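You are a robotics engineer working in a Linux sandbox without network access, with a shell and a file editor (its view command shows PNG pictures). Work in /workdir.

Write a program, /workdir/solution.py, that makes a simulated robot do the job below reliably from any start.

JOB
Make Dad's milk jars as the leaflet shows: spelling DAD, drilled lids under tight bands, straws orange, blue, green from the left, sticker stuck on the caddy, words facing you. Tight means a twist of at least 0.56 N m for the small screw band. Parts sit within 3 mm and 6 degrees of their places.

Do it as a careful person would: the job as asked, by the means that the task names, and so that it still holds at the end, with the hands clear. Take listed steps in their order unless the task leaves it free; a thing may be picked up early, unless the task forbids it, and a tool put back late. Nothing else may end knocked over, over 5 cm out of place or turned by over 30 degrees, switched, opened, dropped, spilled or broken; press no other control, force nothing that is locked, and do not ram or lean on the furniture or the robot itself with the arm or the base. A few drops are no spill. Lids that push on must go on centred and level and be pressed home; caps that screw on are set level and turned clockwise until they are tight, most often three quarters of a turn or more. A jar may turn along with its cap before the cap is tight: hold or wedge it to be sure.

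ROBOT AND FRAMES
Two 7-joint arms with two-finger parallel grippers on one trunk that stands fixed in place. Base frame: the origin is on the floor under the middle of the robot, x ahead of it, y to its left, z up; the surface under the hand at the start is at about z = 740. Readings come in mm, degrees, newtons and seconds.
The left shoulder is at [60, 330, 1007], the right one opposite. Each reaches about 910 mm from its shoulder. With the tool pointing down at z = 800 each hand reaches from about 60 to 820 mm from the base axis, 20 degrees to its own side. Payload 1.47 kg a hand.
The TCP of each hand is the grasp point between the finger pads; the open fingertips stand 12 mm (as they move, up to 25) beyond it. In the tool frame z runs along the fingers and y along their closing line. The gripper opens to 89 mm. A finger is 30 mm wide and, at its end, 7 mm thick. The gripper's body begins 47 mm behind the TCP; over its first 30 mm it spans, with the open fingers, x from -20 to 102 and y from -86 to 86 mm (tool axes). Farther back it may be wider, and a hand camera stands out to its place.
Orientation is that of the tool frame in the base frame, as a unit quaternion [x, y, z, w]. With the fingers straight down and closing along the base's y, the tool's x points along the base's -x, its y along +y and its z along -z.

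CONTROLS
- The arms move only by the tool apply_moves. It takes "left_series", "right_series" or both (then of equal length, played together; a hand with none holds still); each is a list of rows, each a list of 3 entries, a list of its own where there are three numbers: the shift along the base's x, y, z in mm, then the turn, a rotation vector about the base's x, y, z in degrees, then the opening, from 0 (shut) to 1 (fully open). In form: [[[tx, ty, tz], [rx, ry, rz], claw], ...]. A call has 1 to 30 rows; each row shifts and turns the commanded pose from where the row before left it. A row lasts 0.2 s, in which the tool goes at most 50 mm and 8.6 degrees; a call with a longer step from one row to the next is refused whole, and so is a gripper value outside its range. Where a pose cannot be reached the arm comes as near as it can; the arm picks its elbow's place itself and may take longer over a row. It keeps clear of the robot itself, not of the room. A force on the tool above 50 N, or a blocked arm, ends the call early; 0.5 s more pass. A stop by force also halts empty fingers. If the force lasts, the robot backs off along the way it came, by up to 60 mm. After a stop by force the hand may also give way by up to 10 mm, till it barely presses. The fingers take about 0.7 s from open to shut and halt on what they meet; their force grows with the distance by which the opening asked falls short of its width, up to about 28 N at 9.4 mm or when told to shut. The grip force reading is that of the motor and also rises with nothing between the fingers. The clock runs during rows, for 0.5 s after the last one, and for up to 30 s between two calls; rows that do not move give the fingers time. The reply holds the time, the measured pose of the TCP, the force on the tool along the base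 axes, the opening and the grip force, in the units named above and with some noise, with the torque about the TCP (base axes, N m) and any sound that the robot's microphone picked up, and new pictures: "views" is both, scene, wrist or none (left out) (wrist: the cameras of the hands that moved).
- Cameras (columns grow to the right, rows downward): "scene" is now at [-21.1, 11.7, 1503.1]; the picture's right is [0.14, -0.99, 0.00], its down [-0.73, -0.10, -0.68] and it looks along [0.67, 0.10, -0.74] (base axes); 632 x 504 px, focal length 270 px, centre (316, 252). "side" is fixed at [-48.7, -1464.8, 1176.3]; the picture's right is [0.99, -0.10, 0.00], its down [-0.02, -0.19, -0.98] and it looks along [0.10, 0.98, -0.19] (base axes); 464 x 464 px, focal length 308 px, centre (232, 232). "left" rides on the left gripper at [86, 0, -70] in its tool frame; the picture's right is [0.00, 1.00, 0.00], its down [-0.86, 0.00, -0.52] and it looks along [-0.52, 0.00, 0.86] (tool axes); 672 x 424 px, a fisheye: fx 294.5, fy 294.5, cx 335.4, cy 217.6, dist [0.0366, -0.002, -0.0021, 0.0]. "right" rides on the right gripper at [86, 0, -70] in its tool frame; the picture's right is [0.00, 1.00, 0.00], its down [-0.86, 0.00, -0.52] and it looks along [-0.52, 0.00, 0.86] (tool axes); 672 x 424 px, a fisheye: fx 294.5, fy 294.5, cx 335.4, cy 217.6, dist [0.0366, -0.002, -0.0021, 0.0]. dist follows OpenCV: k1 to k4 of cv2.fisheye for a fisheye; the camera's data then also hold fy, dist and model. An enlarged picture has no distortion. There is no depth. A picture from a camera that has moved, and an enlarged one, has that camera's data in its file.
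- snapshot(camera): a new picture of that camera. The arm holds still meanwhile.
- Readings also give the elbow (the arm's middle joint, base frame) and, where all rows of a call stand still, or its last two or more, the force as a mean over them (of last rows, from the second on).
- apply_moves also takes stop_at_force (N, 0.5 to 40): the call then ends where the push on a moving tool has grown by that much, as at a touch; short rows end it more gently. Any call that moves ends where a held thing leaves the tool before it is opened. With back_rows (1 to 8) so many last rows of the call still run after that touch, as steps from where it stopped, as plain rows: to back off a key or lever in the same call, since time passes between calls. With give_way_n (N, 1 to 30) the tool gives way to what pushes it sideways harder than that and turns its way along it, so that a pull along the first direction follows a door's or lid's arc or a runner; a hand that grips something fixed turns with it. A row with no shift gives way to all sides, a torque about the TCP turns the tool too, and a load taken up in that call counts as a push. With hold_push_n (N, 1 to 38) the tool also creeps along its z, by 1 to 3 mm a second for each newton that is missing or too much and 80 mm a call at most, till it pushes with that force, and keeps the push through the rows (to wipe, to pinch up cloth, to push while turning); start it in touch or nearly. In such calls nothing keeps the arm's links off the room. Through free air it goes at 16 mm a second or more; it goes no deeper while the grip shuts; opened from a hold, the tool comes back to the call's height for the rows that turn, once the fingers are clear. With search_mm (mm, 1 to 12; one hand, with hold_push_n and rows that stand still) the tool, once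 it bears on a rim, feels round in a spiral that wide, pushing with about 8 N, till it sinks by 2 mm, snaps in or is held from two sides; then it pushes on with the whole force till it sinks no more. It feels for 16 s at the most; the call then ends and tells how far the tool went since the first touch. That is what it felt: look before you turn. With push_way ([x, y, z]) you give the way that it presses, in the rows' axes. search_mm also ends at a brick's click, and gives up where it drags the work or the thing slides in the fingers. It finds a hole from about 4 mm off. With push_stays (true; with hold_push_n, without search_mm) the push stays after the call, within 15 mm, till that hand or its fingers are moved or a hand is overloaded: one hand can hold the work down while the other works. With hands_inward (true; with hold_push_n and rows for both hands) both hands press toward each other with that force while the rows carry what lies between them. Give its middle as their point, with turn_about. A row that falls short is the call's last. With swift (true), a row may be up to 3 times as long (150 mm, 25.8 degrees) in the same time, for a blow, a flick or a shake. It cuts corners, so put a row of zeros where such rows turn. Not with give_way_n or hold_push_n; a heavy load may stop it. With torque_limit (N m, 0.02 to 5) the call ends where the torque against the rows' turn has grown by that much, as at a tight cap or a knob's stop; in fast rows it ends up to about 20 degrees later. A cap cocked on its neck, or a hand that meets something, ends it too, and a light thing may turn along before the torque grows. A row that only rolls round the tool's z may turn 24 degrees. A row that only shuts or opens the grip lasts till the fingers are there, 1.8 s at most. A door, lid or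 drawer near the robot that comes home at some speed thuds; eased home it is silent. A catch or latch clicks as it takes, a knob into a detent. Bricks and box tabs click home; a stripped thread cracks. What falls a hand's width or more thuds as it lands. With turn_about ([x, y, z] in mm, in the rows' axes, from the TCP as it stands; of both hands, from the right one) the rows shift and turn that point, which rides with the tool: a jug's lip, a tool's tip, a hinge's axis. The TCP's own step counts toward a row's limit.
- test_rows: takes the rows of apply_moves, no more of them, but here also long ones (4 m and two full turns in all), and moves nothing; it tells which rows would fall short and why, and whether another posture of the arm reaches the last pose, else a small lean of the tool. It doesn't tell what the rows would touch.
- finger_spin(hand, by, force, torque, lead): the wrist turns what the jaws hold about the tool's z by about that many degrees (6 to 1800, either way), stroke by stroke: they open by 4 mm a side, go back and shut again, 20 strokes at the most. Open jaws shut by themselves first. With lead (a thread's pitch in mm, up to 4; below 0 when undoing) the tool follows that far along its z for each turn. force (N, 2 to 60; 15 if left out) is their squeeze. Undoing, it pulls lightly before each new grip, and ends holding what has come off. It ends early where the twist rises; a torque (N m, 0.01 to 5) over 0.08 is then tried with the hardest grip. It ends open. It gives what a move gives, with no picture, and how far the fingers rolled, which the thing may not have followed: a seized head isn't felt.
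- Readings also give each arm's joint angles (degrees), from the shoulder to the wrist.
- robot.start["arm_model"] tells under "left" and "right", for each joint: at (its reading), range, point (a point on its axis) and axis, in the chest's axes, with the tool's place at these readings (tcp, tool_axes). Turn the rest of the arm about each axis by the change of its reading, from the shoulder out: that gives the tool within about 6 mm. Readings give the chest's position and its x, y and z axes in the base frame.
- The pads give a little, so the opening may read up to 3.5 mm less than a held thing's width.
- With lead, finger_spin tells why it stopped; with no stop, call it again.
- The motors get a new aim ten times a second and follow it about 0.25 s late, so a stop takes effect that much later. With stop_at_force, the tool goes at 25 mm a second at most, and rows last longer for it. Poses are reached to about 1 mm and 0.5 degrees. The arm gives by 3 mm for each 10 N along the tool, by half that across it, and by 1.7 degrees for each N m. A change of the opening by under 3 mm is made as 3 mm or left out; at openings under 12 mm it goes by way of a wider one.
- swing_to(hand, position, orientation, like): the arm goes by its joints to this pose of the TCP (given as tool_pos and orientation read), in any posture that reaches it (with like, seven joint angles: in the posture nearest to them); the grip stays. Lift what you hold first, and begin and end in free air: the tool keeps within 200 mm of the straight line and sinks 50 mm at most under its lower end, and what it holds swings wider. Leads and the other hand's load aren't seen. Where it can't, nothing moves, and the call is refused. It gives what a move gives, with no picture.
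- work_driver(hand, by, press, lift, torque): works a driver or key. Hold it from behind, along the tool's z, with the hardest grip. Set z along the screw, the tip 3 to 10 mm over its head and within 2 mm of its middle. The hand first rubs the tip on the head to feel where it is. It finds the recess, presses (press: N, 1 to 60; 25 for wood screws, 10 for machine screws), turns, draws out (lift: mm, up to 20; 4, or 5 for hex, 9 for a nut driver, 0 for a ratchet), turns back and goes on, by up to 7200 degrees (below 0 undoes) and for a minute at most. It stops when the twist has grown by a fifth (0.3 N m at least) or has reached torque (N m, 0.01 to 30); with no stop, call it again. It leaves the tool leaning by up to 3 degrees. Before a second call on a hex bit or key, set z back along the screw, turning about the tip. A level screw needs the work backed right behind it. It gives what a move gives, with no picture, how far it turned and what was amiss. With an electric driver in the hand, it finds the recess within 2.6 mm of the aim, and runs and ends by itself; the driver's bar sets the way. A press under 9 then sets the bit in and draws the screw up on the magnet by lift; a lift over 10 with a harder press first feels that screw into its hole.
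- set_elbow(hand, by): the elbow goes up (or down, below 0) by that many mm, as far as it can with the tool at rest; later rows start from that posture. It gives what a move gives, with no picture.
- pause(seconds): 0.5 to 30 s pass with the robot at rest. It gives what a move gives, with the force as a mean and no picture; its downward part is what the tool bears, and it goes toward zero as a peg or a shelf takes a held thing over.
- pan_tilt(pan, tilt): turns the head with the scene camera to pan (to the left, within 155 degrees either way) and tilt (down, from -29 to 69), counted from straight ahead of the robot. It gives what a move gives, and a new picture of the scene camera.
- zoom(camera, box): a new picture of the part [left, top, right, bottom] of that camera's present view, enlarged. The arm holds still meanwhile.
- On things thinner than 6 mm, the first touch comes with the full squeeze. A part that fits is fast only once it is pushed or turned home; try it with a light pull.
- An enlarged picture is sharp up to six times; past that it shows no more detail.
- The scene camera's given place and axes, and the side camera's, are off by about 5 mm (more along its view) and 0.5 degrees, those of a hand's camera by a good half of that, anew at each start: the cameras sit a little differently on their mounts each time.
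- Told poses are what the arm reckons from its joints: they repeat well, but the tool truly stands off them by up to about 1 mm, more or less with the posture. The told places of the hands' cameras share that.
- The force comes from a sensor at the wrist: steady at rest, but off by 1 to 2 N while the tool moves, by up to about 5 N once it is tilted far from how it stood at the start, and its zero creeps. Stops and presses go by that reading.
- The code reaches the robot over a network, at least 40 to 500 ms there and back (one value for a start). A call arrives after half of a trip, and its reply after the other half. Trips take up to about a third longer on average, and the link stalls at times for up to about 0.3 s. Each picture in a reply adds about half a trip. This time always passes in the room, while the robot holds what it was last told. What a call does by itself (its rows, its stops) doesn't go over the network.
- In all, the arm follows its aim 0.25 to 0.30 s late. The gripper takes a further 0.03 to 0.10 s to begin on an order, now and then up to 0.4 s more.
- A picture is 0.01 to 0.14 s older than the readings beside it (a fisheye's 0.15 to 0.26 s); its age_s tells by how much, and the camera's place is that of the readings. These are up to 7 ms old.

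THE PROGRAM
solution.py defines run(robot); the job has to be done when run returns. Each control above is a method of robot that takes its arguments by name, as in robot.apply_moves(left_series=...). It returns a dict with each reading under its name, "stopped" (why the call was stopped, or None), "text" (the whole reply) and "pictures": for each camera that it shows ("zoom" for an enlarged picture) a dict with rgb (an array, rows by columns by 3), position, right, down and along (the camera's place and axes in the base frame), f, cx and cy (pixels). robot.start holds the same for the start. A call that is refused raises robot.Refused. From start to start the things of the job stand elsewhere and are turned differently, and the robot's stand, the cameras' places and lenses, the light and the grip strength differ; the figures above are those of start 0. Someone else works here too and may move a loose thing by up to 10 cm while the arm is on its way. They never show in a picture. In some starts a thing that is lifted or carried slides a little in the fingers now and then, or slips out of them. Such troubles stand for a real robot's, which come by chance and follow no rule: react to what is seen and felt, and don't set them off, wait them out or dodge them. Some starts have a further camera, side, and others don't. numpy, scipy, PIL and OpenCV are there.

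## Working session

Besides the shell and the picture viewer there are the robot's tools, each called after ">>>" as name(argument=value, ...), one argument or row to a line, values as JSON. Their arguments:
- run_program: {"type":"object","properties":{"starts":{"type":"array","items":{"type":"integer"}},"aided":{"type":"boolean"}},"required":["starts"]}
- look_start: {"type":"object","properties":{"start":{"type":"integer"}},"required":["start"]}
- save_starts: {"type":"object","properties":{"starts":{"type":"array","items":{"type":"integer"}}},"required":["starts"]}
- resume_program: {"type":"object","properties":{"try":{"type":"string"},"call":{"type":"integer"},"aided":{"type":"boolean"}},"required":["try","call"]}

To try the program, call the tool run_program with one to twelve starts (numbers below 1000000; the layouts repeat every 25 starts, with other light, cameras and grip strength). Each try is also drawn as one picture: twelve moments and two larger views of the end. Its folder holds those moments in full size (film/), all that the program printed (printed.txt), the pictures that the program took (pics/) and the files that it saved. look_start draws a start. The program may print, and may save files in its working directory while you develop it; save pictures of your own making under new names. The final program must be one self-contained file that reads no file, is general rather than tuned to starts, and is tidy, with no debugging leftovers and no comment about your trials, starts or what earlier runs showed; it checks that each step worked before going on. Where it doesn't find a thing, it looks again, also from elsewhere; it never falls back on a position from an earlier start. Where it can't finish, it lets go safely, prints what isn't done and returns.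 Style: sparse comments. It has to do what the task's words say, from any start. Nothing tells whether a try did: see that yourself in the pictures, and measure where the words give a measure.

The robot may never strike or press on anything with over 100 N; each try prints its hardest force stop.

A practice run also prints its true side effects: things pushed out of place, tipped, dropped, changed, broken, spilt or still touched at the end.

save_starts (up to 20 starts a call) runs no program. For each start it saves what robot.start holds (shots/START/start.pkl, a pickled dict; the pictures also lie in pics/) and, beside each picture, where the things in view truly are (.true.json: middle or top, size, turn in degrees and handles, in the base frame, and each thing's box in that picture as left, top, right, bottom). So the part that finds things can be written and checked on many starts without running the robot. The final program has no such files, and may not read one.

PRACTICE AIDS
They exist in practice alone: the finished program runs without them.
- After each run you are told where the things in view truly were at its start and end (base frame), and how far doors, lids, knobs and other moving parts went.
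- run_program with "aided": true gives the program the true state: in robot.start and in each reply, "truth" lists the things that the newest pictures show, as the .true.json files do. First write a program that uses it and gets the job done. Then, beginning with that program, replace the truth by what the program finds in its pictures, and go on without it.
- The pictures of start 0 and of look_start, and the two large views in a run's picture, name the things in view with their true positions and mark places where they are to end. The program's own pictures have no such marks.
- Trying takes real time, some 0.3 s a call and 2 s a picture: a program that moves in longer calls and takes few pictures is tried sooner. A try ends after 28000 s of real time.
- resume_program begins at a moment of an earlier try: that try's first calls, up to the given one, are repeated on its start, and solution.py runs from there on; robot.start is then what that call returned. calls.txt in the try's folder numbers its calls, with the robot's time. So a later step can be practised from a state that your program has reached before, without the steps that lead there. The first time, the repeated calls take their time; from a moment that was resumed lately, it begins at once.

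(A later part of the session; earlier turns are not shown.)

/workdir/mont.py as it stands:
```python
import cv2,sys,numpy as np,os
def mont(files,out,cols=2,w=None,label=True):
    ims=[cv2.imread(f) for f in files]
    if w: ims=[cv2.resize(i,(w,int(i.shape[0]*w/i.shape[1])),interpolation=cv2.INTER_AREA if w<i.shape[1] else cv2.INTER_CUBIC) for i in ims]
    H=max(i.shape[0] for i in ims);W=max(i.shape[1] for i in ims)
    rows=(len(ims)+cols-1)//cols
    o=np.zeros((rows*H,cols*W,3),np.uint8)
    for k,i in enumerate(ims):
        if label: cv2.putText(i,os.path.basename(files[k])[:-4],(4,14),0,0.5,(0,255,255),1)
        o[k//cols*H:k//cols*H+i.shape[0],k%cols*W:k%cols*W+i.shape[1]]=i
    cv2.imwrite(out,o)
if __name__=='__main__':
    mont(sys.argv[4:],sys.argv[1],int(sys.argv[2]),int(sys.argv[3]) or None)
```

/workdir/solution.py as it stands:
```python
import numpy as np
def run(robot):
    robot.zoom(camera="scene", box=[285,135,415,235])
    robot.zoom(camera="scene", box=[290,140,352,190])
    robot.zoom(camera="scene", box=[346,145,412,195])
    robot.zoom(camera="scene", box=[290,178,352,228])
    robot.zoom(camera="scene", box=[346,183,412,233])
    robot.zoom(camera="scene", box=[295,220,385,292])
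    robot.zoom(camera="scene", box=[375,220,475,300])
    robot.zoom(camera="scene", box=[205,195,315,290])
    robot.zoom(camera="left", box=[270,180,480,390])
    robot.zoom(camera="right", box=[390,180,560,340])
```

View /workdir/pics/a.png

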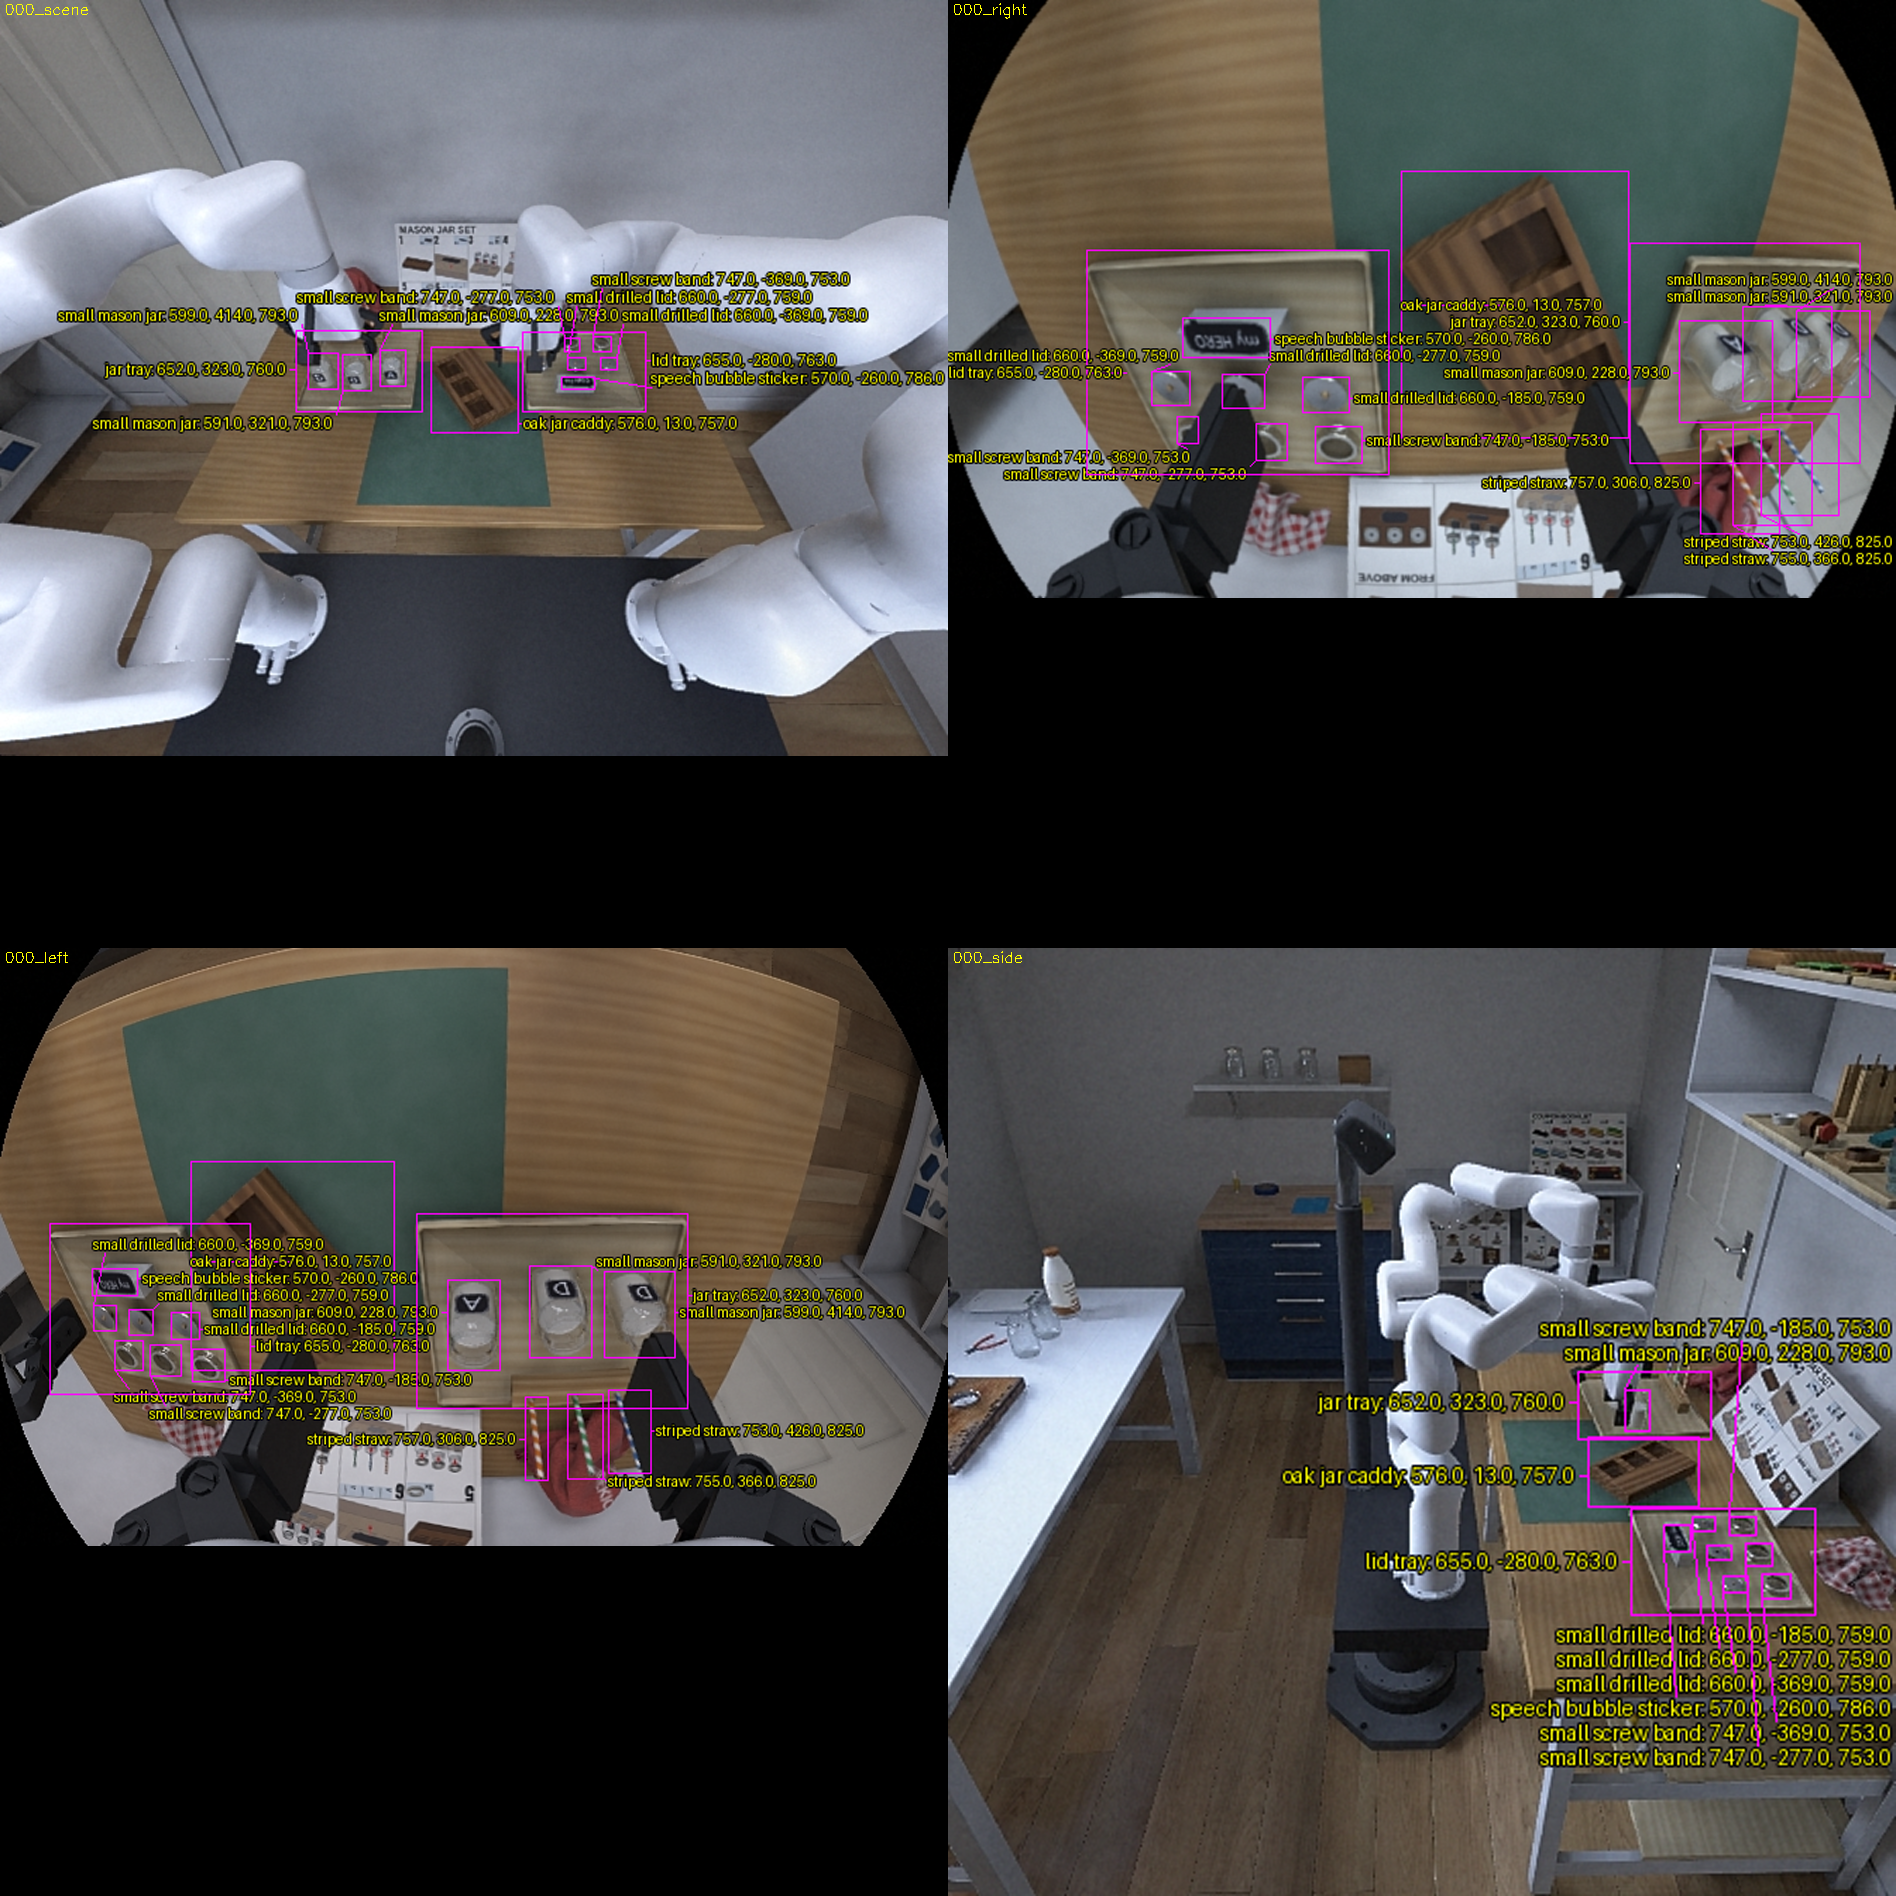

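```bash
mkdir -p /workdir/dev; cd /workdir/dev; cat > kin.py <<'E'
import numpy as np,pickle
from scipy.spatial.transform import Rotation as Rot
class Kin:
    def __init__(s,m,chest=(0,0,1007)):
        s.at=np.radians(m['at']);s.lim=np.radians(m['range']);s.pt=np.array(m['point'])+chest
        s.ax=np.array(m['axis']);s.ax/=np.linalg.norm(s.ax,axis=1)[:,None]
        s.tcp=np.array(m['tcp'])+chest;s.R=np.array(m['tool_axes']).T
    def fk(s,q):
        R=np.eye(3);t=np.zeros(3);P=[];A=[]
        for i in range(7):
            P.append(R@s.pt[i]+t);A.append(R@s.ax[i])
            r=Rot.from_rotvec(s.ax[i]*(q[i]-s.at[i])).as_matrix()
            t=R@(s.pt[i]-r@s.pt[i])+t;R=R@r
        return R@s.tcp+t,R@s.R,np.array(P),np.array(A)
    def ik(s,p,Rt,q0,n=80):
        q=np.array(q0,float)
        for _ in range(n):
            x,R,P,A=s.fk(q)
            e=np.r_[(p-x)/300,Rot.from_matrix(Rt@R.T).as_rotvec()]
            if np.linalg.norm(e)<1e-4: break
            J=np.vstack([np.cross(A,x-P).T/300,A.T])
            d=J.T@np.linalg.solve(J@J.T+1e-3*np.eye(6),e)
            q=np.clip(q+d*min(1,.3/np.abs(d).max()),s.lim[:,0],s.lim[:,1])
        return q,np.linalg.norm(e)
def down(yaw):
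    return Rot.from_euler('z',yaw,degrees=True).as_matrix()@np.diag([-1.,1,-1])
if __name__=='__main__':
    np.set_printoptions(precision=1,suppress=True,linewidth=150)
    st=pickle.load(open('../shots/0/start.pkl','rb'))
    K={h:Kin(st['arm_model'][h]) for h in('left','right')}
    for h in K:
        x,R,P,A=K[h].fk(np.zeros(7));print(h,x,R,P,A,sep='\n')
    for s in range(25):
        t=pickle.load(open(f'../shots/{s}/start.pkl','rb'))
        print(s,[ (np.array(t[h+'_joint angles']),K[h].fk(np.radians(t[h+'_joint angles']))[0]-t[h+'_tool_pos']) for h in K])
E
python3 kin.py | sed 's/array//g'
```

```text
left
[ -40.9  330.  1889.2]
[[-1. -0.  0.]
 [ 0. -1. -0.]
 [ 0. -0.  1.]]
[[  60.   330.  1007. ]
 [  60.   330.  1007. ]
 [  60.   330.  1300. ]
 [ 112.5  330.  1300. ]
 [  35.   330.  1642.4]
 [  35.   330.  1642.4]
 [ -41.   330.  1739.4]]
[[ 0.  0. -1.]
 [-0.  1.  0.]
 [ 0.  0. -1.]
 [-0.  1.  0.]
 [-0.  0. -1.]
 [-0.  1.  0.]
 [-0.  0. -1.]]
right
[ -40.9 -330.1 1889.3]
[[-1.  0.  0.]
 [-0. -1. -0.]
 [ 0. -0.  1.]]
[[  60.  -330.  1007. ]
 [  60.  -330.  1007. ]
 [  60.  -330.  1300. ]
 [ 112.6 -330.  1300. ]
 [  35.1 -330.  1642.4]
 [  35.1 -330.  1642.4]
 [ -40.9 -330.  1739.5]]
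[[ 0.  0.  1.]
 [-0.  1.  0.]
 [ 0. -0.  1.]
 [-0.  1. -0.]
 [ 0. -0.  1.]
 [-0.  1. -0.]
 [ 0. -0.  1.]]
0 [(([  34.5,  -28.8,  -15.9,  123.4,   -7.6,   84.6, -158.8]), ([-0.1, -0.2, -0.1])), (([-55.3, -16.3,  19.8, 114.3,   5.6,  81.1, 142.8]), ([0.5, 0.2, 0.1]))]
1 [(([  51.2,  -18.4,  -41.9,  117.9,  -12.7,   76.4, -166.1]), ([0.4, 0.5, 0. ])), (([-52.6, -15.9,  15.3, 115.6,   4.2,  79.8, 141.4]), ([ 0. , -0. ,  0.3]))]
2 [(([  48. ,  -39.7,  -26.6,  125.1,  -16.6,   91.5, -153.5]), ([-0.5, -0.2, -0.2])), (([  30. ,   -6. ,   -0.4,  108.9,    0. ,   77. , -150.4]), ([-0. ,  0.3,  0.3]))]
3 [(([  83.2,  -41. ,  -46.5,  121.2,  -28.5,   89.7, -135.2]), ([ 0. , -0.2, -0.2])), (([  25.6,   -2.8,    5.6,  114.7,    0.3,   68. , -149. ]), ([0.2, 0.3, 0.6]))]
4 [(([  59.7,  -34.1,  -32.6,  120.2,  -17.5,   89.5, -148. ]), ([-0. , -0.1, -0.1])), (([   7.6,    7.4,   22.5,   96.9,   -2.9,   76.3, -149.2]), ([ 0.6, -0.8,  0.1]))]
5 [(([  38.4,  -19.8,  -15.8,  126.3,   -5.5,   73. , -154.9]), ([-0.4, -0.6, -0.2])), (([-32.1,   7.6,  -3.5, 100.6,   0.5,  71.9, 144.3]), ([-0.6, -0.5, -0.5]))]
6 [(([  51.9,  -27.5,  -27. ,  118.3,  -12.1,   86.7, -151.6]), ([ 0.3,  0.5, -0.3])), (([  80.7,  -30.7,  -46. ,  116.7,  -21.6,   86. , -139.4]), ([ 0. , -0.2, -0.1]))]
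7 [(([  62.6,  -33.9,  -34.8,  121.7,  -18.6,   87.3, -146.4]), ([0.4, 0.2, 0.2])), (([-56.5, -16. ,  19.3, 112.1,   5.2,  83.1, 141.5]), ([-0.4, -0.6, -0.2]))]
8 [(([  48.1,  -39.7,  -26.6,  125.1,  -16.7,   91.5, -153.6]), ([ 0.5, -0.3,  0.2])), (([  27.8,   -0.7,    5.3,  108.8,    0.1,   71.8, -146.9]), ([ 0. , -0.2,  0.2]))]
9 [(([-33.7, -16. , -16.4, 116.5,  -4.5,  78.8, 131.4]), ([-0.3,  0.5,  0.7])), (([  36.1,   -9.4,    3.9,  108.8,    0.6,   80.7, -140.2]), ([-0.1, -0.2, -0.4]))]
10 [(([-55.2, -34.5,  40.8, 124.1,  21.9,  83.9, 157.7]), ([-0.2, -0. , -0.4])), (([  29. ,    1.8,    5.4,  110.8,   -0.2,   67.5, -145.6]), ([-0.1, -0.5, -0.6]))]
11 [(([  53.5,  -30.5,  -41.8,  127.3,  -20.3,   77.3, -159.5]), ([-0.2,  0. ,  0.2])), (([  36.1,   -9. ,    4.2,  113.1,    0.7,   75.9, -139.9]), ([ 0.1,  0.2, -0.3]))]
12 [(([  38.1,  -19.4,  -14.8,  118.3,   -4.9,   80.6, -155. ]), ([ 0.1, -0.1,  0.6])), (([  83.4,  -16.8,  -49.8,  114.2,  -13.1,   77.1, -142.2]), ([ 0.1, -0.3, -0.2]))]
13 [(([  51.7,  -34.5,  -28. ,  121.9,  -15.4,   89.4, -151.8]), ([0.4, 0. , 0.3])), (([  85.8,  -22.3,  -50.7,  113.9,  -17.3,   81.1, -140. ]), ([-0.3, -0.3, -0.5]))]
14 [(([  73.8,  -31.3,  -58.5,  122.4,  -27.1,   76.7, -153.7]), ([ 0. , -0.2, -0.1])), (([ 16.1,  12.8, -54.7, 102.2,  11. ,  70.7, 138.3]), ([ 0. ,  0.9, -0.1]))]
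15 [(([  35.3,   -9. ,  -22.8,  120.7,   -3.8,   67.7, -165.8]), ([-0.1,  0.2, -0. ])), (([  37.4,  -11.2,    1.4,  107.4,    0.3,   83.8, -141.2]), ([-0.1,  0.1, -0.2]))]
16 [(([  75.2,  -26.3,  -60.2,  119.4,  -23.4,   75.6, -156. ]), ([ 0.1, -0. , -0.1])), (([  83.4,  -17.9,  -49.4,  113.2,  -13.7,   79. , -142. ]), ([-0.3,  0.2, -0.1]))]
17 [(([  44.5,  -30.1,  -22.7,  120.7,  -11.2,   87.4, -154.9]), ([ 0.3, -0.2,  0.1])), (([  29.6,    2.2,    5.3,  108.9,   -0.2,   69. , -145. ]), ([ 0. , -0.2, -0.1]))]
18 [(([  82.8,  -46.3,  -44.1,  120.5,  -30.5,   95.4, -134.1]), ([ 0.3, -0.2,  0.4])), (([   8.1,    7.4,   22.5,   96.4,   -2.9,   76.8, -149. ]), ([ 0.1,  0.1, -0.5]))]
19 [(([  79.6,  -18.7,  -62. ,  120.2,  -17.6,   69.8, -154.8]), ([-0.1,  0.2, -0.5])), (([-13.1,   8.3, -30.2,  95.8,   4.3,  77. , 135.9]), ([ 0. , -0. , -0.3]))]
20 [(([-69.4, -35.7,  44.8, 115.5,  24.3,  91.3, 150.2]), ([0.5, 0.2, 0.2])), (([  35.6,   -9.6,    4.2,  109.6,    0.6,   80.1, -140.4]), ([-0.1, -0.3, -0.4]))]
21 [(([  59.7,  -33.9,  -32.6,  120.2,  -17.5,   89.5, -148. ]), ([-0.2, -0.4, -0.2])), (([  36. ,  -10. ,    3.5,  108. ,    0.6,   82. , -140.6]), ([ 0.1, -0. , -0.1]))]
22 [(([  52.7,  -18.7,  -42.5,  125.8,  -13.5,   68.8, -163.3]), ([ 0.4, -0.3,  0.3])), (([  25.5,   -3.7,    5.4,  112. ,    0.3,   71.6, -149.3]), ([-0. , -0.2,  0. ]))]
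23 [(([  75.3,  -45.4,  -40.6,  122.1,  -27.7,   95. , -138.3]), ([0.2, 0. , 0.1])), (([  13. ,    2.8,   14.8,  100.5,   -0.7,   76.7, -152. ]), ([-0.3, -0. , -0.8]))]
24 [(([  85. ,  -38. ,  -46.4,  115.5,  -26.6,   92.5, -135.8]), ([ 0.3, -0.1, -0.3])), (([  28.8,    1.3,    5.4,  110.4,   -0.1,   68.4, -145.8]), ([-0.3, -0. , -0.6]))]
```

```bash
cd /workdir; cat runs/003_start0/pics/009_zoom.json; echo; cat runs/003_start0/pics/010_zoom.json; echo
cat > dev/lib0.py <<'E'
import numpy as np, cv2, os, pickle, json
from scipy.spatial.transform import Rotation as Rot
np.set_printoptions(precision=2,suppress=True,linewidth=170)
def rz(a): return Rot.from_euler('z',a,degrees=True).as_matrix()
def ry(a): return Rot.from_euler('y',a,degrees=True).as_matrix()
def rx(a): return Rot.from_euler('x',a,degrees=True).as_matrix()
def down(psi): return rz(psi)@np.diag([1.,-1,-1])
def project(p,X):
    X=np.asarray(X,float)-p['position']
    x,y,z=X@p['right'],X@p['down'],X@p['along']
    if p.get('model')=='fisheye':
        r=np.hypot(x,y);t=np.arctan2(r,z);k=p['dist']
        d=t*(1+k[0]*t**2+k[1]*t**4+k[2]*t**6+k[3]*t**8)/np.maximum(r,1e-9)
        return np.stack([p['cx']+p['f']*x*d,p['cy']+p['fy']*y*d],-1)
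    return np.stack([p['cx']+p['f']*x/z,p['cy']+p['f']*y/z],-1)
class Bot:
    def __init__(s,robot):
        s.r=robot;s.last=robot.start;s.n=0
        s.claw={h:min(1,s.last[h+'_finger_gap']/88.8) for h in('left','right')}
        s.cmd={h:s.pose(h) for h in s.claw}
    def pose(s,h):
        return np.array(s.last[h+'_tool_pos']),Rot.from_quat(s.last[h+'_orientation']).as_matrix()
    def call(s,name,**k):
        r=getattr(s.r,name)(**k);s.n+=1
        if 'left_tool_pos' in r: s.last=r
        return r
    def show(s,h,tag=''):
        p,R=s.pose(h);L=s.last
        print(s.n,tag,h,p,'psi %.1f'%np.degrees(np.arctan2(R[1,0],R[0,0])),'z',R[:,2],'F',L[h+'_contact_force'],'T',L[h+'_torque'],'gap',L[h+'_finger_gap'],L[h+'_gripper_force'],'q',L[h+'_joint angles'],L['stopped'])
    def rows(s,h,p,R,claw,step=40,turn=8,spin=0):
        p0,R0=s.cmd[h]
        rv=Rot.from_matrix(R@R0.T).as_rotvec(degrees=True)
        n=max(1,int(np.ceil(max(np.linalg.norm(p-p0)/step,np.linalg.norm(rv)/turn))))
        return [[((p-p0)/n).tolist(),(rv/n).tolist(),float(claw)]]*n
    def go(s,h,p=None,R=None,claw=None,step=40,turn=8,**k):
        p=s.cmd[h][0] if p is None else np.array(p,float)
        R=s.cmd[h][1] if R is None else R
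        if claw is not None: s.claw[h]=claw
        rows=s.rows(h,p,R,s.claw[h],step,turn)
        for i in range(0,len(rows),30):
            r=s.call('apply_moves',**{h+'_series':rows[i:i+30]},**k)
            if r['stopped']:
                s.cmd[h]=s.pose(h);return r
        s.cmd[h]=(p,R)
        return r
    def psi(s,h):
        p,R=s.pose(h);a=np.degrees(np.arctan2(R[1,0],R[0,0]))
        az=np.degrees(np.arctan2(p[1]-(330 if h=='left' else -330),p[0]-60))
        est=az+s.last[h+'_joint angles'][6]*(1 if h=='left' else -1)
        return a+360*round((est-a)/360)
    def goy(s,h,p,psi,claw=None,**k):
        a=s.psi(h);p0=s.cmd[h][0];n=int(abs(psi-a)//150)+1
        for i in range(1,n+1): r=s.go(h,p0+(np.array(p)-p0)*i/n,down(a+(psi-a)*i/n),claw,**k)
        return r
    def zoomat(s,cam,X,rad,pic=None):
        pic=pic or s.r.snapshot(camera=cam)['pictures'][cam]
        u=project(pic,X);w=rad*pic['f']/np.linalg.norm(np.array(X)-pic['position'])
        H,W=pic['rgb'].shape[:2]
        box=[max(0,u[0]-w),max(0,u[1]-w),min(W,u[0]+w),min(H,u[1]+w)]
        return s.call('zoom',camera=cam,box=[float(b) for b in box])['pictures']['zoom']
    def truth(s,name,r=None):
        return sorted([t for t in (r or s.r.start)['truth'] if name in t['name']],key=lambda t:t['centre'][1])
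E
cat > dev/e1.py <<'E'
def run(robot):
    b=Bot(robot);print(os.getcwd(),os.listdir('.'));print(robot.start['truth'])
    b.goy('right',[500,-252,950],-180);b.show('right')
    r=b.go('right',[600,-252,850],views='wrist');b.show('right');print(r['text']);print(r.keys())
    b.zoomat('right',[568,-252,786],65,r['pictures']['right'])
    b.goy('right',[560,-300,900],-90)
    r=b.go('right',[560,-350,820],views='wrist');b.show('right')
    b.zoomat('right',[568,-252,786],65,r['pictures']['right'])
    b.go('right',[560,-350,900])
    b.goy('right',[690,-269,850],-180)
    r=b.go('right',[690,-269,810],views='wrist');b.show('right')
    b.zoomat('right',[658,-269,759],40,r['pictures']['right'])
    b.zoomat('right',[745,-269,753],40,r['pictures']['right'])
    b.go('right',[600,-200,950])
    r=b.go('right',[640,34,900],views='wrist');b.show('right')
    b.zoomat('right',[604,34,770],140,r['pictures']['right'])
    r=b.go('right',[780,0,1000],views='wrist');b.show('right')
    b.go('right',[500,-300,950])
    b.zoomat('side',[568,-252,786],100)
    r=b.go('left',[560,322,900],views='wrist');b.show('left')
    b.zoomat('left',[590,322,793],70,r['pictures']['left'])
    b.zoomat('left',[551,434,793],70,r['pictures']['left'])
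    b.zoomat('left',[754,366,823],100,r['pictures']['left'])
E
cat dev/lib0.py dev/e1.py > solution.py
```

```text
{"position": [300.7, 254.2, 1155.1], "right": [-0.0024, 1.0, -0.0001], "down": [0.8562, 0.0021, 0.5166], "along": [0.5166, 0.0012, -0.8562], "f": 789.6, "cx": 199.3, "cy": 109.2, "age_s": 0.171}
{"position": [313.1, -541.6, 1147.5], "right": [-0.0024, 1.0, 0.0005], "down": [0.8554, 0.0017, 0.5179], "along": [0.5179, 0.0016, -0.8554], "f": 832.9, "cx": -156.8, "cy": 175.1, "age_s": 0.197}
```

>>> run_program(
  starts=[0],
  aided=true,
)

```text
start 0: the program ran to its end; ended at 29 s after 22 calls; force stops 0; side effects: none; picture: runs/005_start0/film.png
truly, at the start (base frame, mm): oak jar caddy middle [604.0, 34.0, 757.0], turned -88.0 degrees; small mason jar middle [590.0, 322.0, 793.0], turned -89.0 degrees; small drilled lid middle [659.0, -177.0, 759.0], turned -90.0 degrees; striped straw middle [756.0, 306.0, 825.0], turned -89.0 degrees; small mason jar middle [607.0, 229.0, 793.0], turned -89.0 degrees; small drilled lid middle [658.0, -269.0, 759.0], turned -90.0 degrees; striped straw middle [753.0, 426.0, 825.0], turned -89.0 degrees; small mason jar middle [551.0, 434.0, 793.0], turned 120.0 degrees; small drilled lid middle [658.0, -361.0, 759.0], turned -90.0 degrees; striped straw middle [754.0, 366.0, 825.0], turned -89.0 degrees; speech bubble sticker middle [568.0, -252.0, 786.0], turned -90.0 degrees; small screw band middle [746.0, -177.0, 753.0], turned -90.0 degrees; small screw band middle [745.0, -361.0, 753.0], turned -90.0 degrees; small screw band middle [745.0, -269.0, 753.0], turned -90.0 degrees; jar tray middle [650.0, 323.0, 760.0], turned -89.0 degrees
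truly, at the end (base frame, mm): oak jar caddy middle [604.0, 34.0, 757.0], turned -88.0 degrees; small mason jar middle [590.0, 322.0, 793.0], turned -89.0 degrees; small drilled lid middle [659.0, -177.0, 759.0], turned -90.0 degrees; striped straw middle [756.0, 306.0, 825.0], turned -89.0 degrees; small mason jar middle [607.0, 229.0, 793.0], turned -89.0 degrees; small drilled lid middle [658.0, -269.0, 759.0], turned -90.0 degrees; striped straw middle [753.0, 426.0, 825.0], turned -89.0 degrees; small mason jar middle [551.0, 434.0, 793.0], turned 120.0 degrees; small drilled lid middle [658.0, -361.0, 759.0], turned -90.0 degrees; striped straw middle [754.0, 366.0, 825.0], turned -89.0 degrees; speech bubble sticker middle [568.0, -252.0, 786.0], turned -90.0 degrees; small screw band middle [746.0, -177.0, 753.0], turned -90.0 degrees; small screw band middle [745.0, -361.0, 753.0], turned -90.0 degrees; small screw band middle [745.0, -269.0, 753.0], turned -90.0 degrees; jar tray middle [650.0, 323.0, 760.0], turned -89.0 degrees; lid tray middle [653.0, -272.0, 763.0], turned -90.0 degrees
oot_top_z': [740.0, 780.0]}]
1  right [ 500.1 -251.7  950. ] psi 179.9 z [-0.  0. -1.] F [-0.3, -0.4, 0.0] T [0.03, -0.04, 0.0] gap 88.8 0.1 q [-72.6, -16.9, 77.5, 122.6, 18.6, 62.6, 175.6] None
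2  right [ 599.7 -251.3  850.3] psi 180.0 z [-0.01  0.   -1.  ] F [0.0, -0.2, -0.3] T [0.02, -0.01, 0.0] gap 88.8 0.2 q [-120.2, -39.4, 118.6, 105.6, 40.0, 60.3, 162.2] None
time: 3.9
left_tool_pos: [387.2, 253.1, 1085.1]
left_orientation: [0.0, 1.0, 0.0, 0.0]
left_contact_force: [-0.5, -0.1, 0.4]
left_torque: [0.01, -0.07, 0.0]
left_finger_gap: 88.8
left_gripper_force: 0.0
left_joint angles: [34.5, -28.8, -15.9, 123.4, -7.6, 84.6, -158.8]
left_elbow: [-11.8, 397.0, 1287.9]
right_tool_pos: [599.7, -251.3, 850.3]
right_orientation: [0.0, 1.0, 0.0, -0.003]
right_contact_force: [0.0, -0.2, -0.3]
right_torque: [0.02, -0.01, 0.0]
right_finger_gap: 88.8
right_gripper_force: 0.2
right_joint angles: [-120.2, -39.4, 118.6, 105.6, 40.0, 60.3, 162.2]
right_elbow: [203.2, -175.9, 1216.8]
right joints allow a turn about the tool's z of: [20.0, -360.0]
chest position: [0.1, 0.0, 1007.0]
chest axes: [[1.0, 0.0, 0.0001], [0.0, 1.0, 0.0], [-0.0001, 0.0, 1.0]]
head pan, tilt: [8.2, 47.4]
dict_keys(['stopped', 'text', 'time', 'left_tool_pos', 'left_orientation', 'left_contact_force', 'left_torque', 'left_finger_gap', 'left_gripper_force', 'left_joint angles', 'left_elbow', 'right_tool_pos', 'right_orientation', 'right_contact_force', 'right_torque', 'right_finger_gap', 'right_gripper_force', 'right_joint angles', 'right_elbow', "right joints allow a turn about the tool's z of", 'chest position', 'chest axes', 'head pan, tilt', 'truth', 'pictures'])
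5  right [ 560.8 -349.3  820.1] psi -89.8 z [-0.  0. -1.] F [0.0, 0.3, 0.0] T [-0.04, -0.01, 0.0] gap 88.8 0.1 q [-136.0, -26.5, 131.0, 119.0, 27.8, 46.7, 68.2] None
9  right [ 690.1 -268.3  809.8] psi -180.0 z [ 0. -0. -1.] F [-0.1, 0.2, -0.4] T [-0.03, -0.01, 0.0] gap 88.8 0.1 q [-138.4, -55.7, 126.6, 81.6, 46.4, 65.9, 161.4] None
13  right [626.9 -34.  914.4] psi -179.0 z [ 0.01  0.01 -1.  ] F [-0.4, 0.1, 0.2] T [-0.01, -0.05, 0.01] gap 88.8 0.0 q [-114.0, -86.8, 68.8, 70.5, 94.6, 110.8, 174.9] None
15  right [630.9 -34.8 917.5] psi -179.0 z [ 0.01  0.01 -1.  ] F [-0.4, 0.3, -0.4] T [-0.04, -0.05, 0.02] gap 88.8 0.1 q [-114.1, -82.9, 73.6, 68.7, 89.7, 107.6, 175.2] None
18  left [559.7 321.8 900.6] psi -179.9 z [-0.  0. -1.] F [-0.4, -0.3, -0.2] T [0.04, -0.07, 0.02] gap 88.8 0.1 q [110.5, -55.8, -88.8, 111.8, -57.5, 79.0, -140.5] None
```

```bash
cd /workdir; head -c 900 runs/005_start0/printed.txt; echo; ls runs/005_start0/pics/*.png; python3 mont.py pics/a.png 3 0 runs/005_start0/pics/*_zoom.png
```

```text
/workdir/runs/005_start0 ['.link', 'solution.py', 'printed.txt', 'pics']
[{'name': 'oak jar caddy', 'centre': [604.0, 34.0, 757.0], 'size': [230.0, 132.0, 34.0], 'yaw': -88.0, 'tilt': 0, 'foot_top_z': [740.0, 774.0]}, {'name': 'small mason jar', 'centre': [590.0, 322.0, 793.0], 'size': [54.0, 54.0, 95.0], 'yaw': -89.0, 'tilt': 0, 'foot_top_z': [746.0, 841.0]}, {'name': 'small drilled lid', 'centre': [659.0, -177.0, 759.0], 'size': [47.0, 47.0, 3.0], 'yaw': -90.0, 'tilt': 0, 'foot_top_z': [758.0, 761.0]}, {'name': 'striped straw', 'centre': [756.0, 306.0, 825.0], 'size': [7.0, 7.0, 150.0], 'yaw': -89.0, 'tilt': 0, 'foot_top_z': [750.0, 900.0]}, {'name': 'small mason jar', 'centre': [607.0, 229.0, 793.0], 'size': [54.0, 54.0, 95.0], 'yaw': -89.0, 'tilt': 0, 'foot_top_z':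 [746.0, 841.0]}, {'name': 'small drilled lid', 'centre': [658.0, -269.0, 759.0], 'size': [47.0, 47.0, 3.0], 'yaw': -90.0
runs/005_start0/pics/000_left.png
runs/005_start0/pics/000_right.png
runs/005_start0/pics/000_scene.png
runs/005_start0/pics/000_side.png
runs/005_start0/pics/002_right.png
runs/005_start0/pics/003_zoom.png
runs/005_start0/pics/006_right.png
runs/005_start0/pics/007_zoom.png
runs/005_start0/pics/011_right.png
runs/005_start0/pics/012_zoom.png
runs/005_start0/pics/013_zoom.png
runs/005_start0/pics/015_right.png
runs/005_start0/pics/017_zoom.png
runs/005_start0/pics/018_right.png
runs/005_start0/pics/020_side.png
runs/005_start0/pics/021_zoom.png
runs/005_start0/pics/023_left.png
runs/005_start0/pics/024_zoom.png
runs/005_start0/pics/025_zoom.png
runs/005_start0/pics/026_zoom.png
```

View /workdir/pics/a.png

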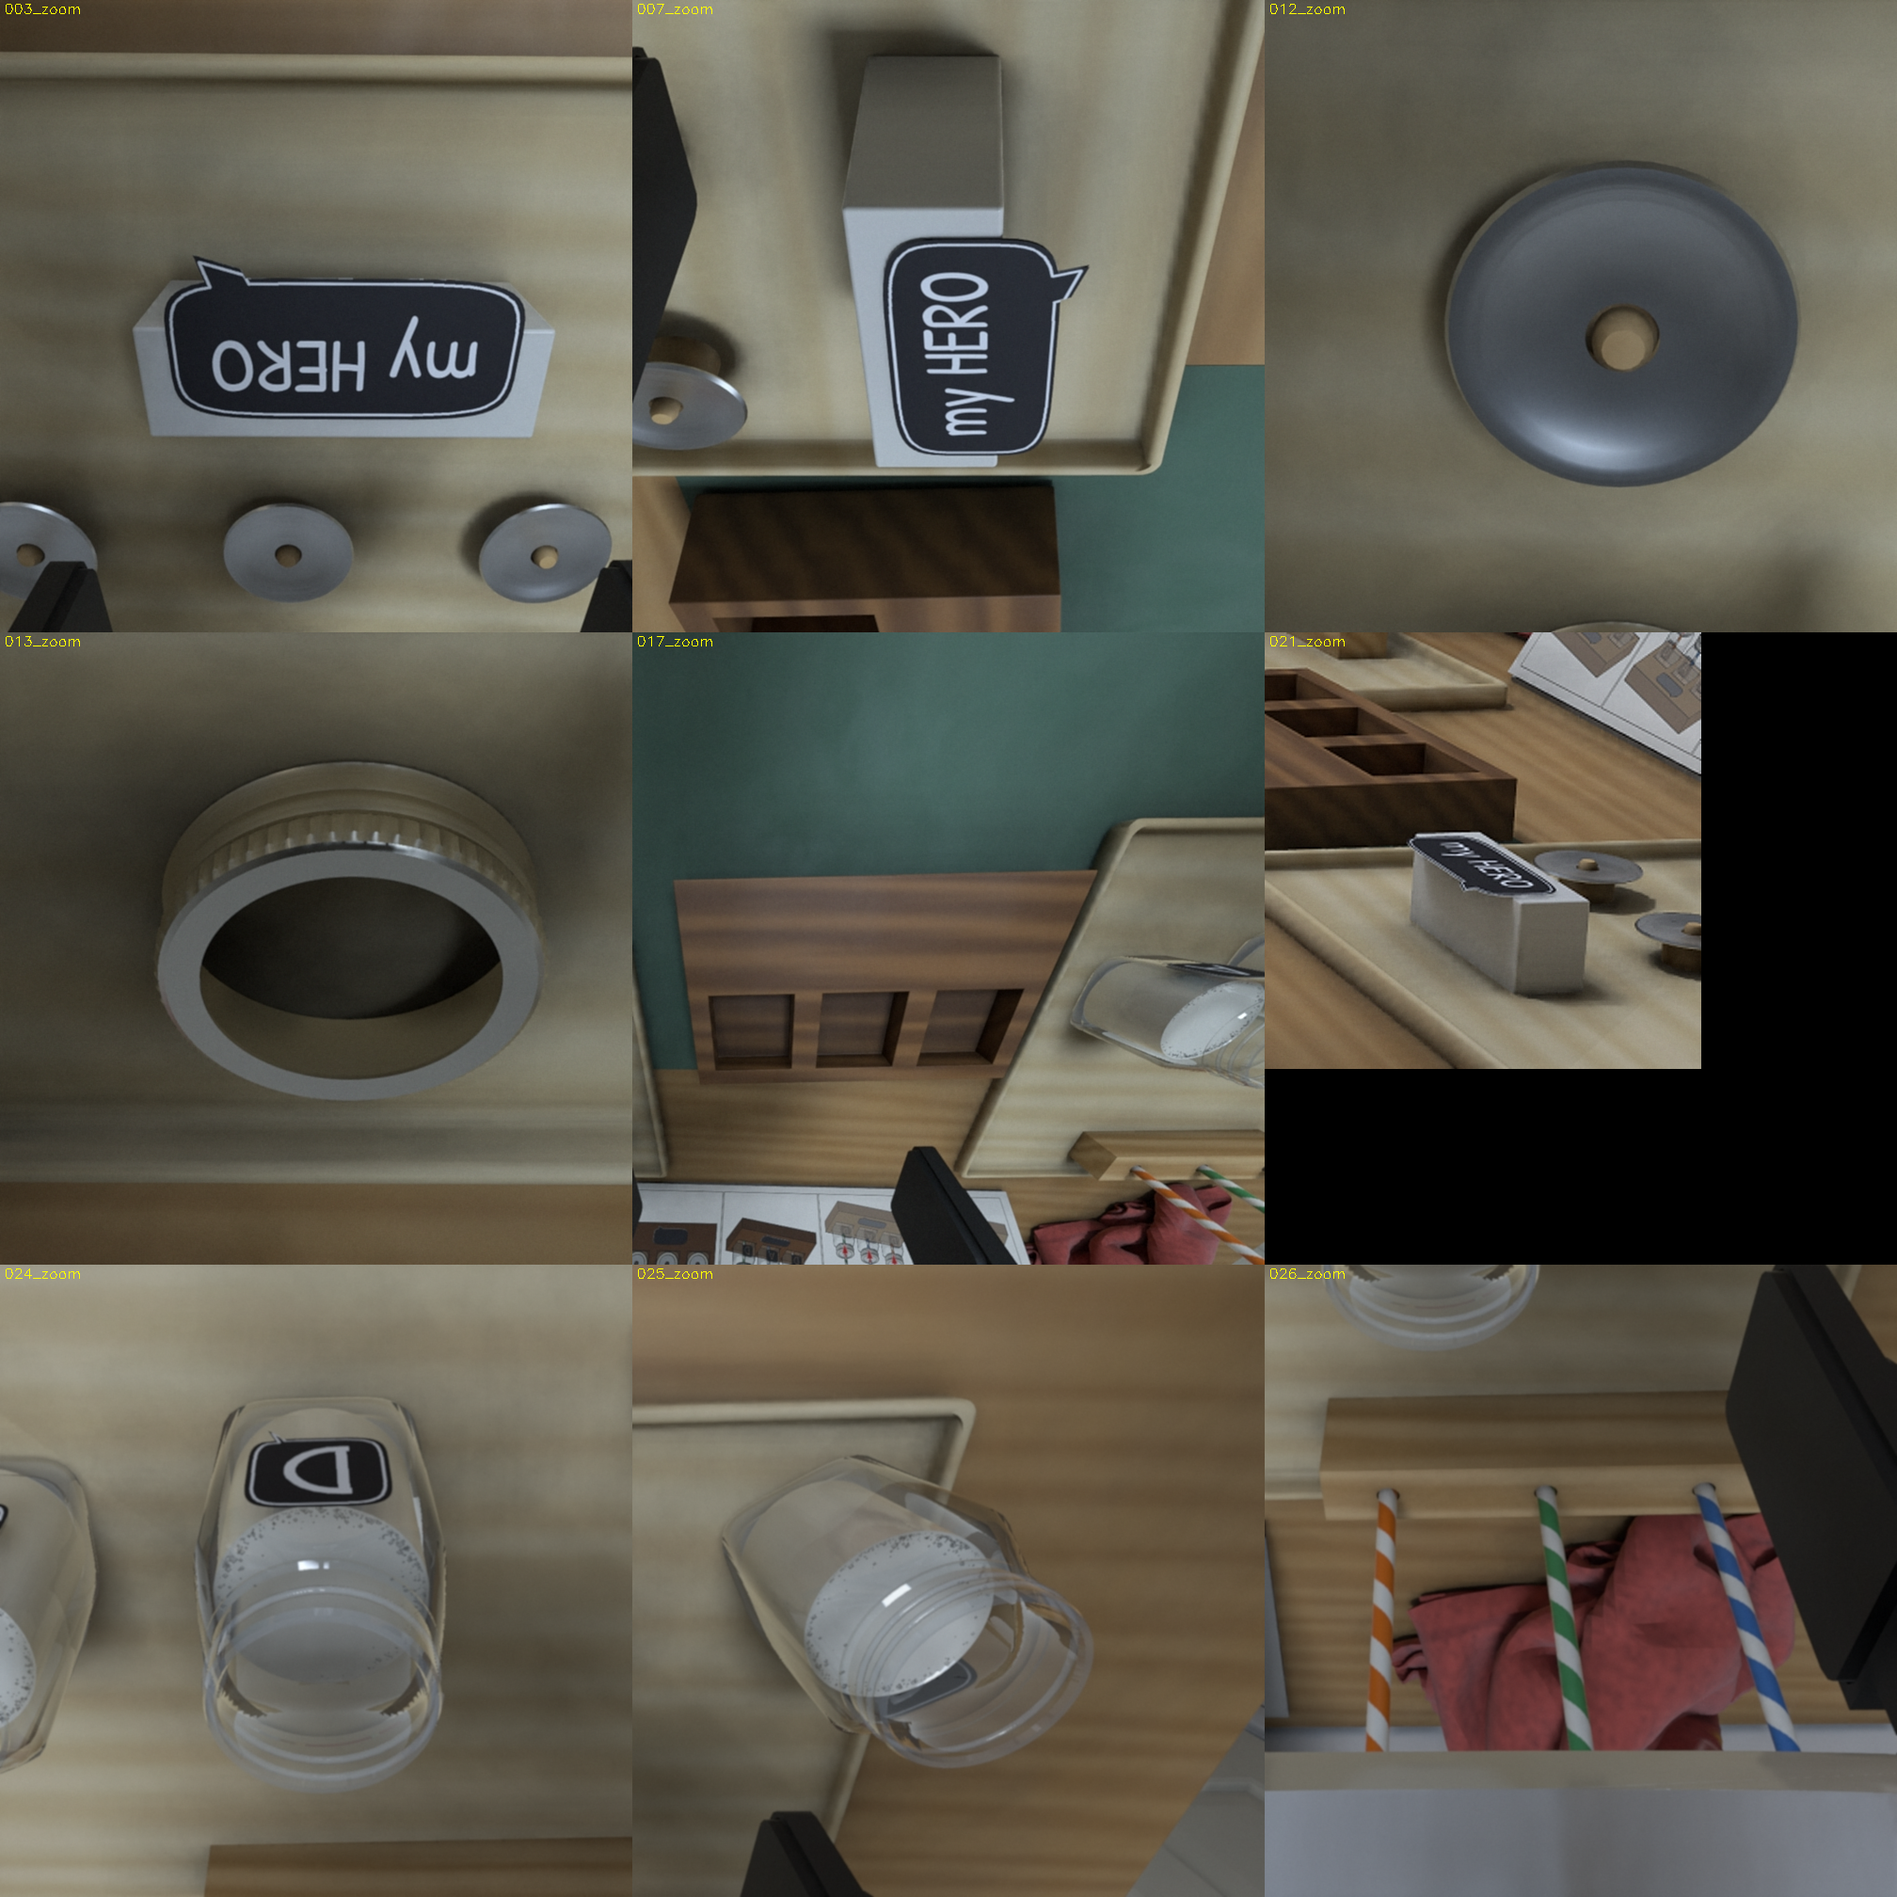

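```bash
cd /workdir; cat > dev/e2.py <<'E'
def run(robot):
    b=Bot(robot);P=[]
    b.goy('left',[400,450,1050],-60);b.show('left')
    b.goy('right',[500,-252,1000],-90);b.show('right')
    for p,psi in [([568,-252,860],-90),([568,-252,860],0),([568,-252,860],90),([568,-252,950],90),([568,-252,950],-90)]:
        r=b.goy('right',p,psi);r=b.go('right',views='wrist');b.show('right')
        P.append((b.pose('right'),b.zoomat('right',[600,-262,770],100,r['pictures']['right'])))
    for p,psi in [([604,34,900],45),([604,34,860],135),([604,34,860],-45)]:
        r=b.goy('right',p,psi);r=b.go('right',views='wrist');b.show('right')
        P.append((b.pose('right'),b.zoomat('right',[604,34,774],140,r['pictures']['right'])))
    b.goy('right',[700,-100,950],90)
    r=b.go('right',[740,-110,900],ry(-30)@down(90),views='wrist');b.show('right')
    b.zoomat('right',[870,-105,790],65,r['pictures']['right'])
    b.go('right',[600,-250,1000],down(90))
    R=ry(-90)@down(90)
    print(R)
    r=b.go('right',[560,-350,950],down(0))
    print(robot.test_rows(right_series=[[[0,0,0],[0,-90,0],1]])['text'])
    r=b.go('right',[600,-350,950],ry(-90)@down(0));b.show('right')
    b.zoomat('side',[520,-350,950],150)
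    r=b.go('right',[600,-350,950],rx(90)@ry(-90)@down(0));b.show('right')
    b.zoomat('side',[520,-350,950],150)
    b.go('right',claw=0.15);b.go('right');b.show('right')
    b.zoomat('side',[520,-350,950],150)
    b.go('right',claw=0.0);b.go('right');b.show('right')
    b.zoomat('side',[560,-350,950],100)
    pickle.dump(P,open('P.pkl','wb'))
E
cat dev/lib0.py dev/e2.py > solution.py
```

```text
(no output)
```

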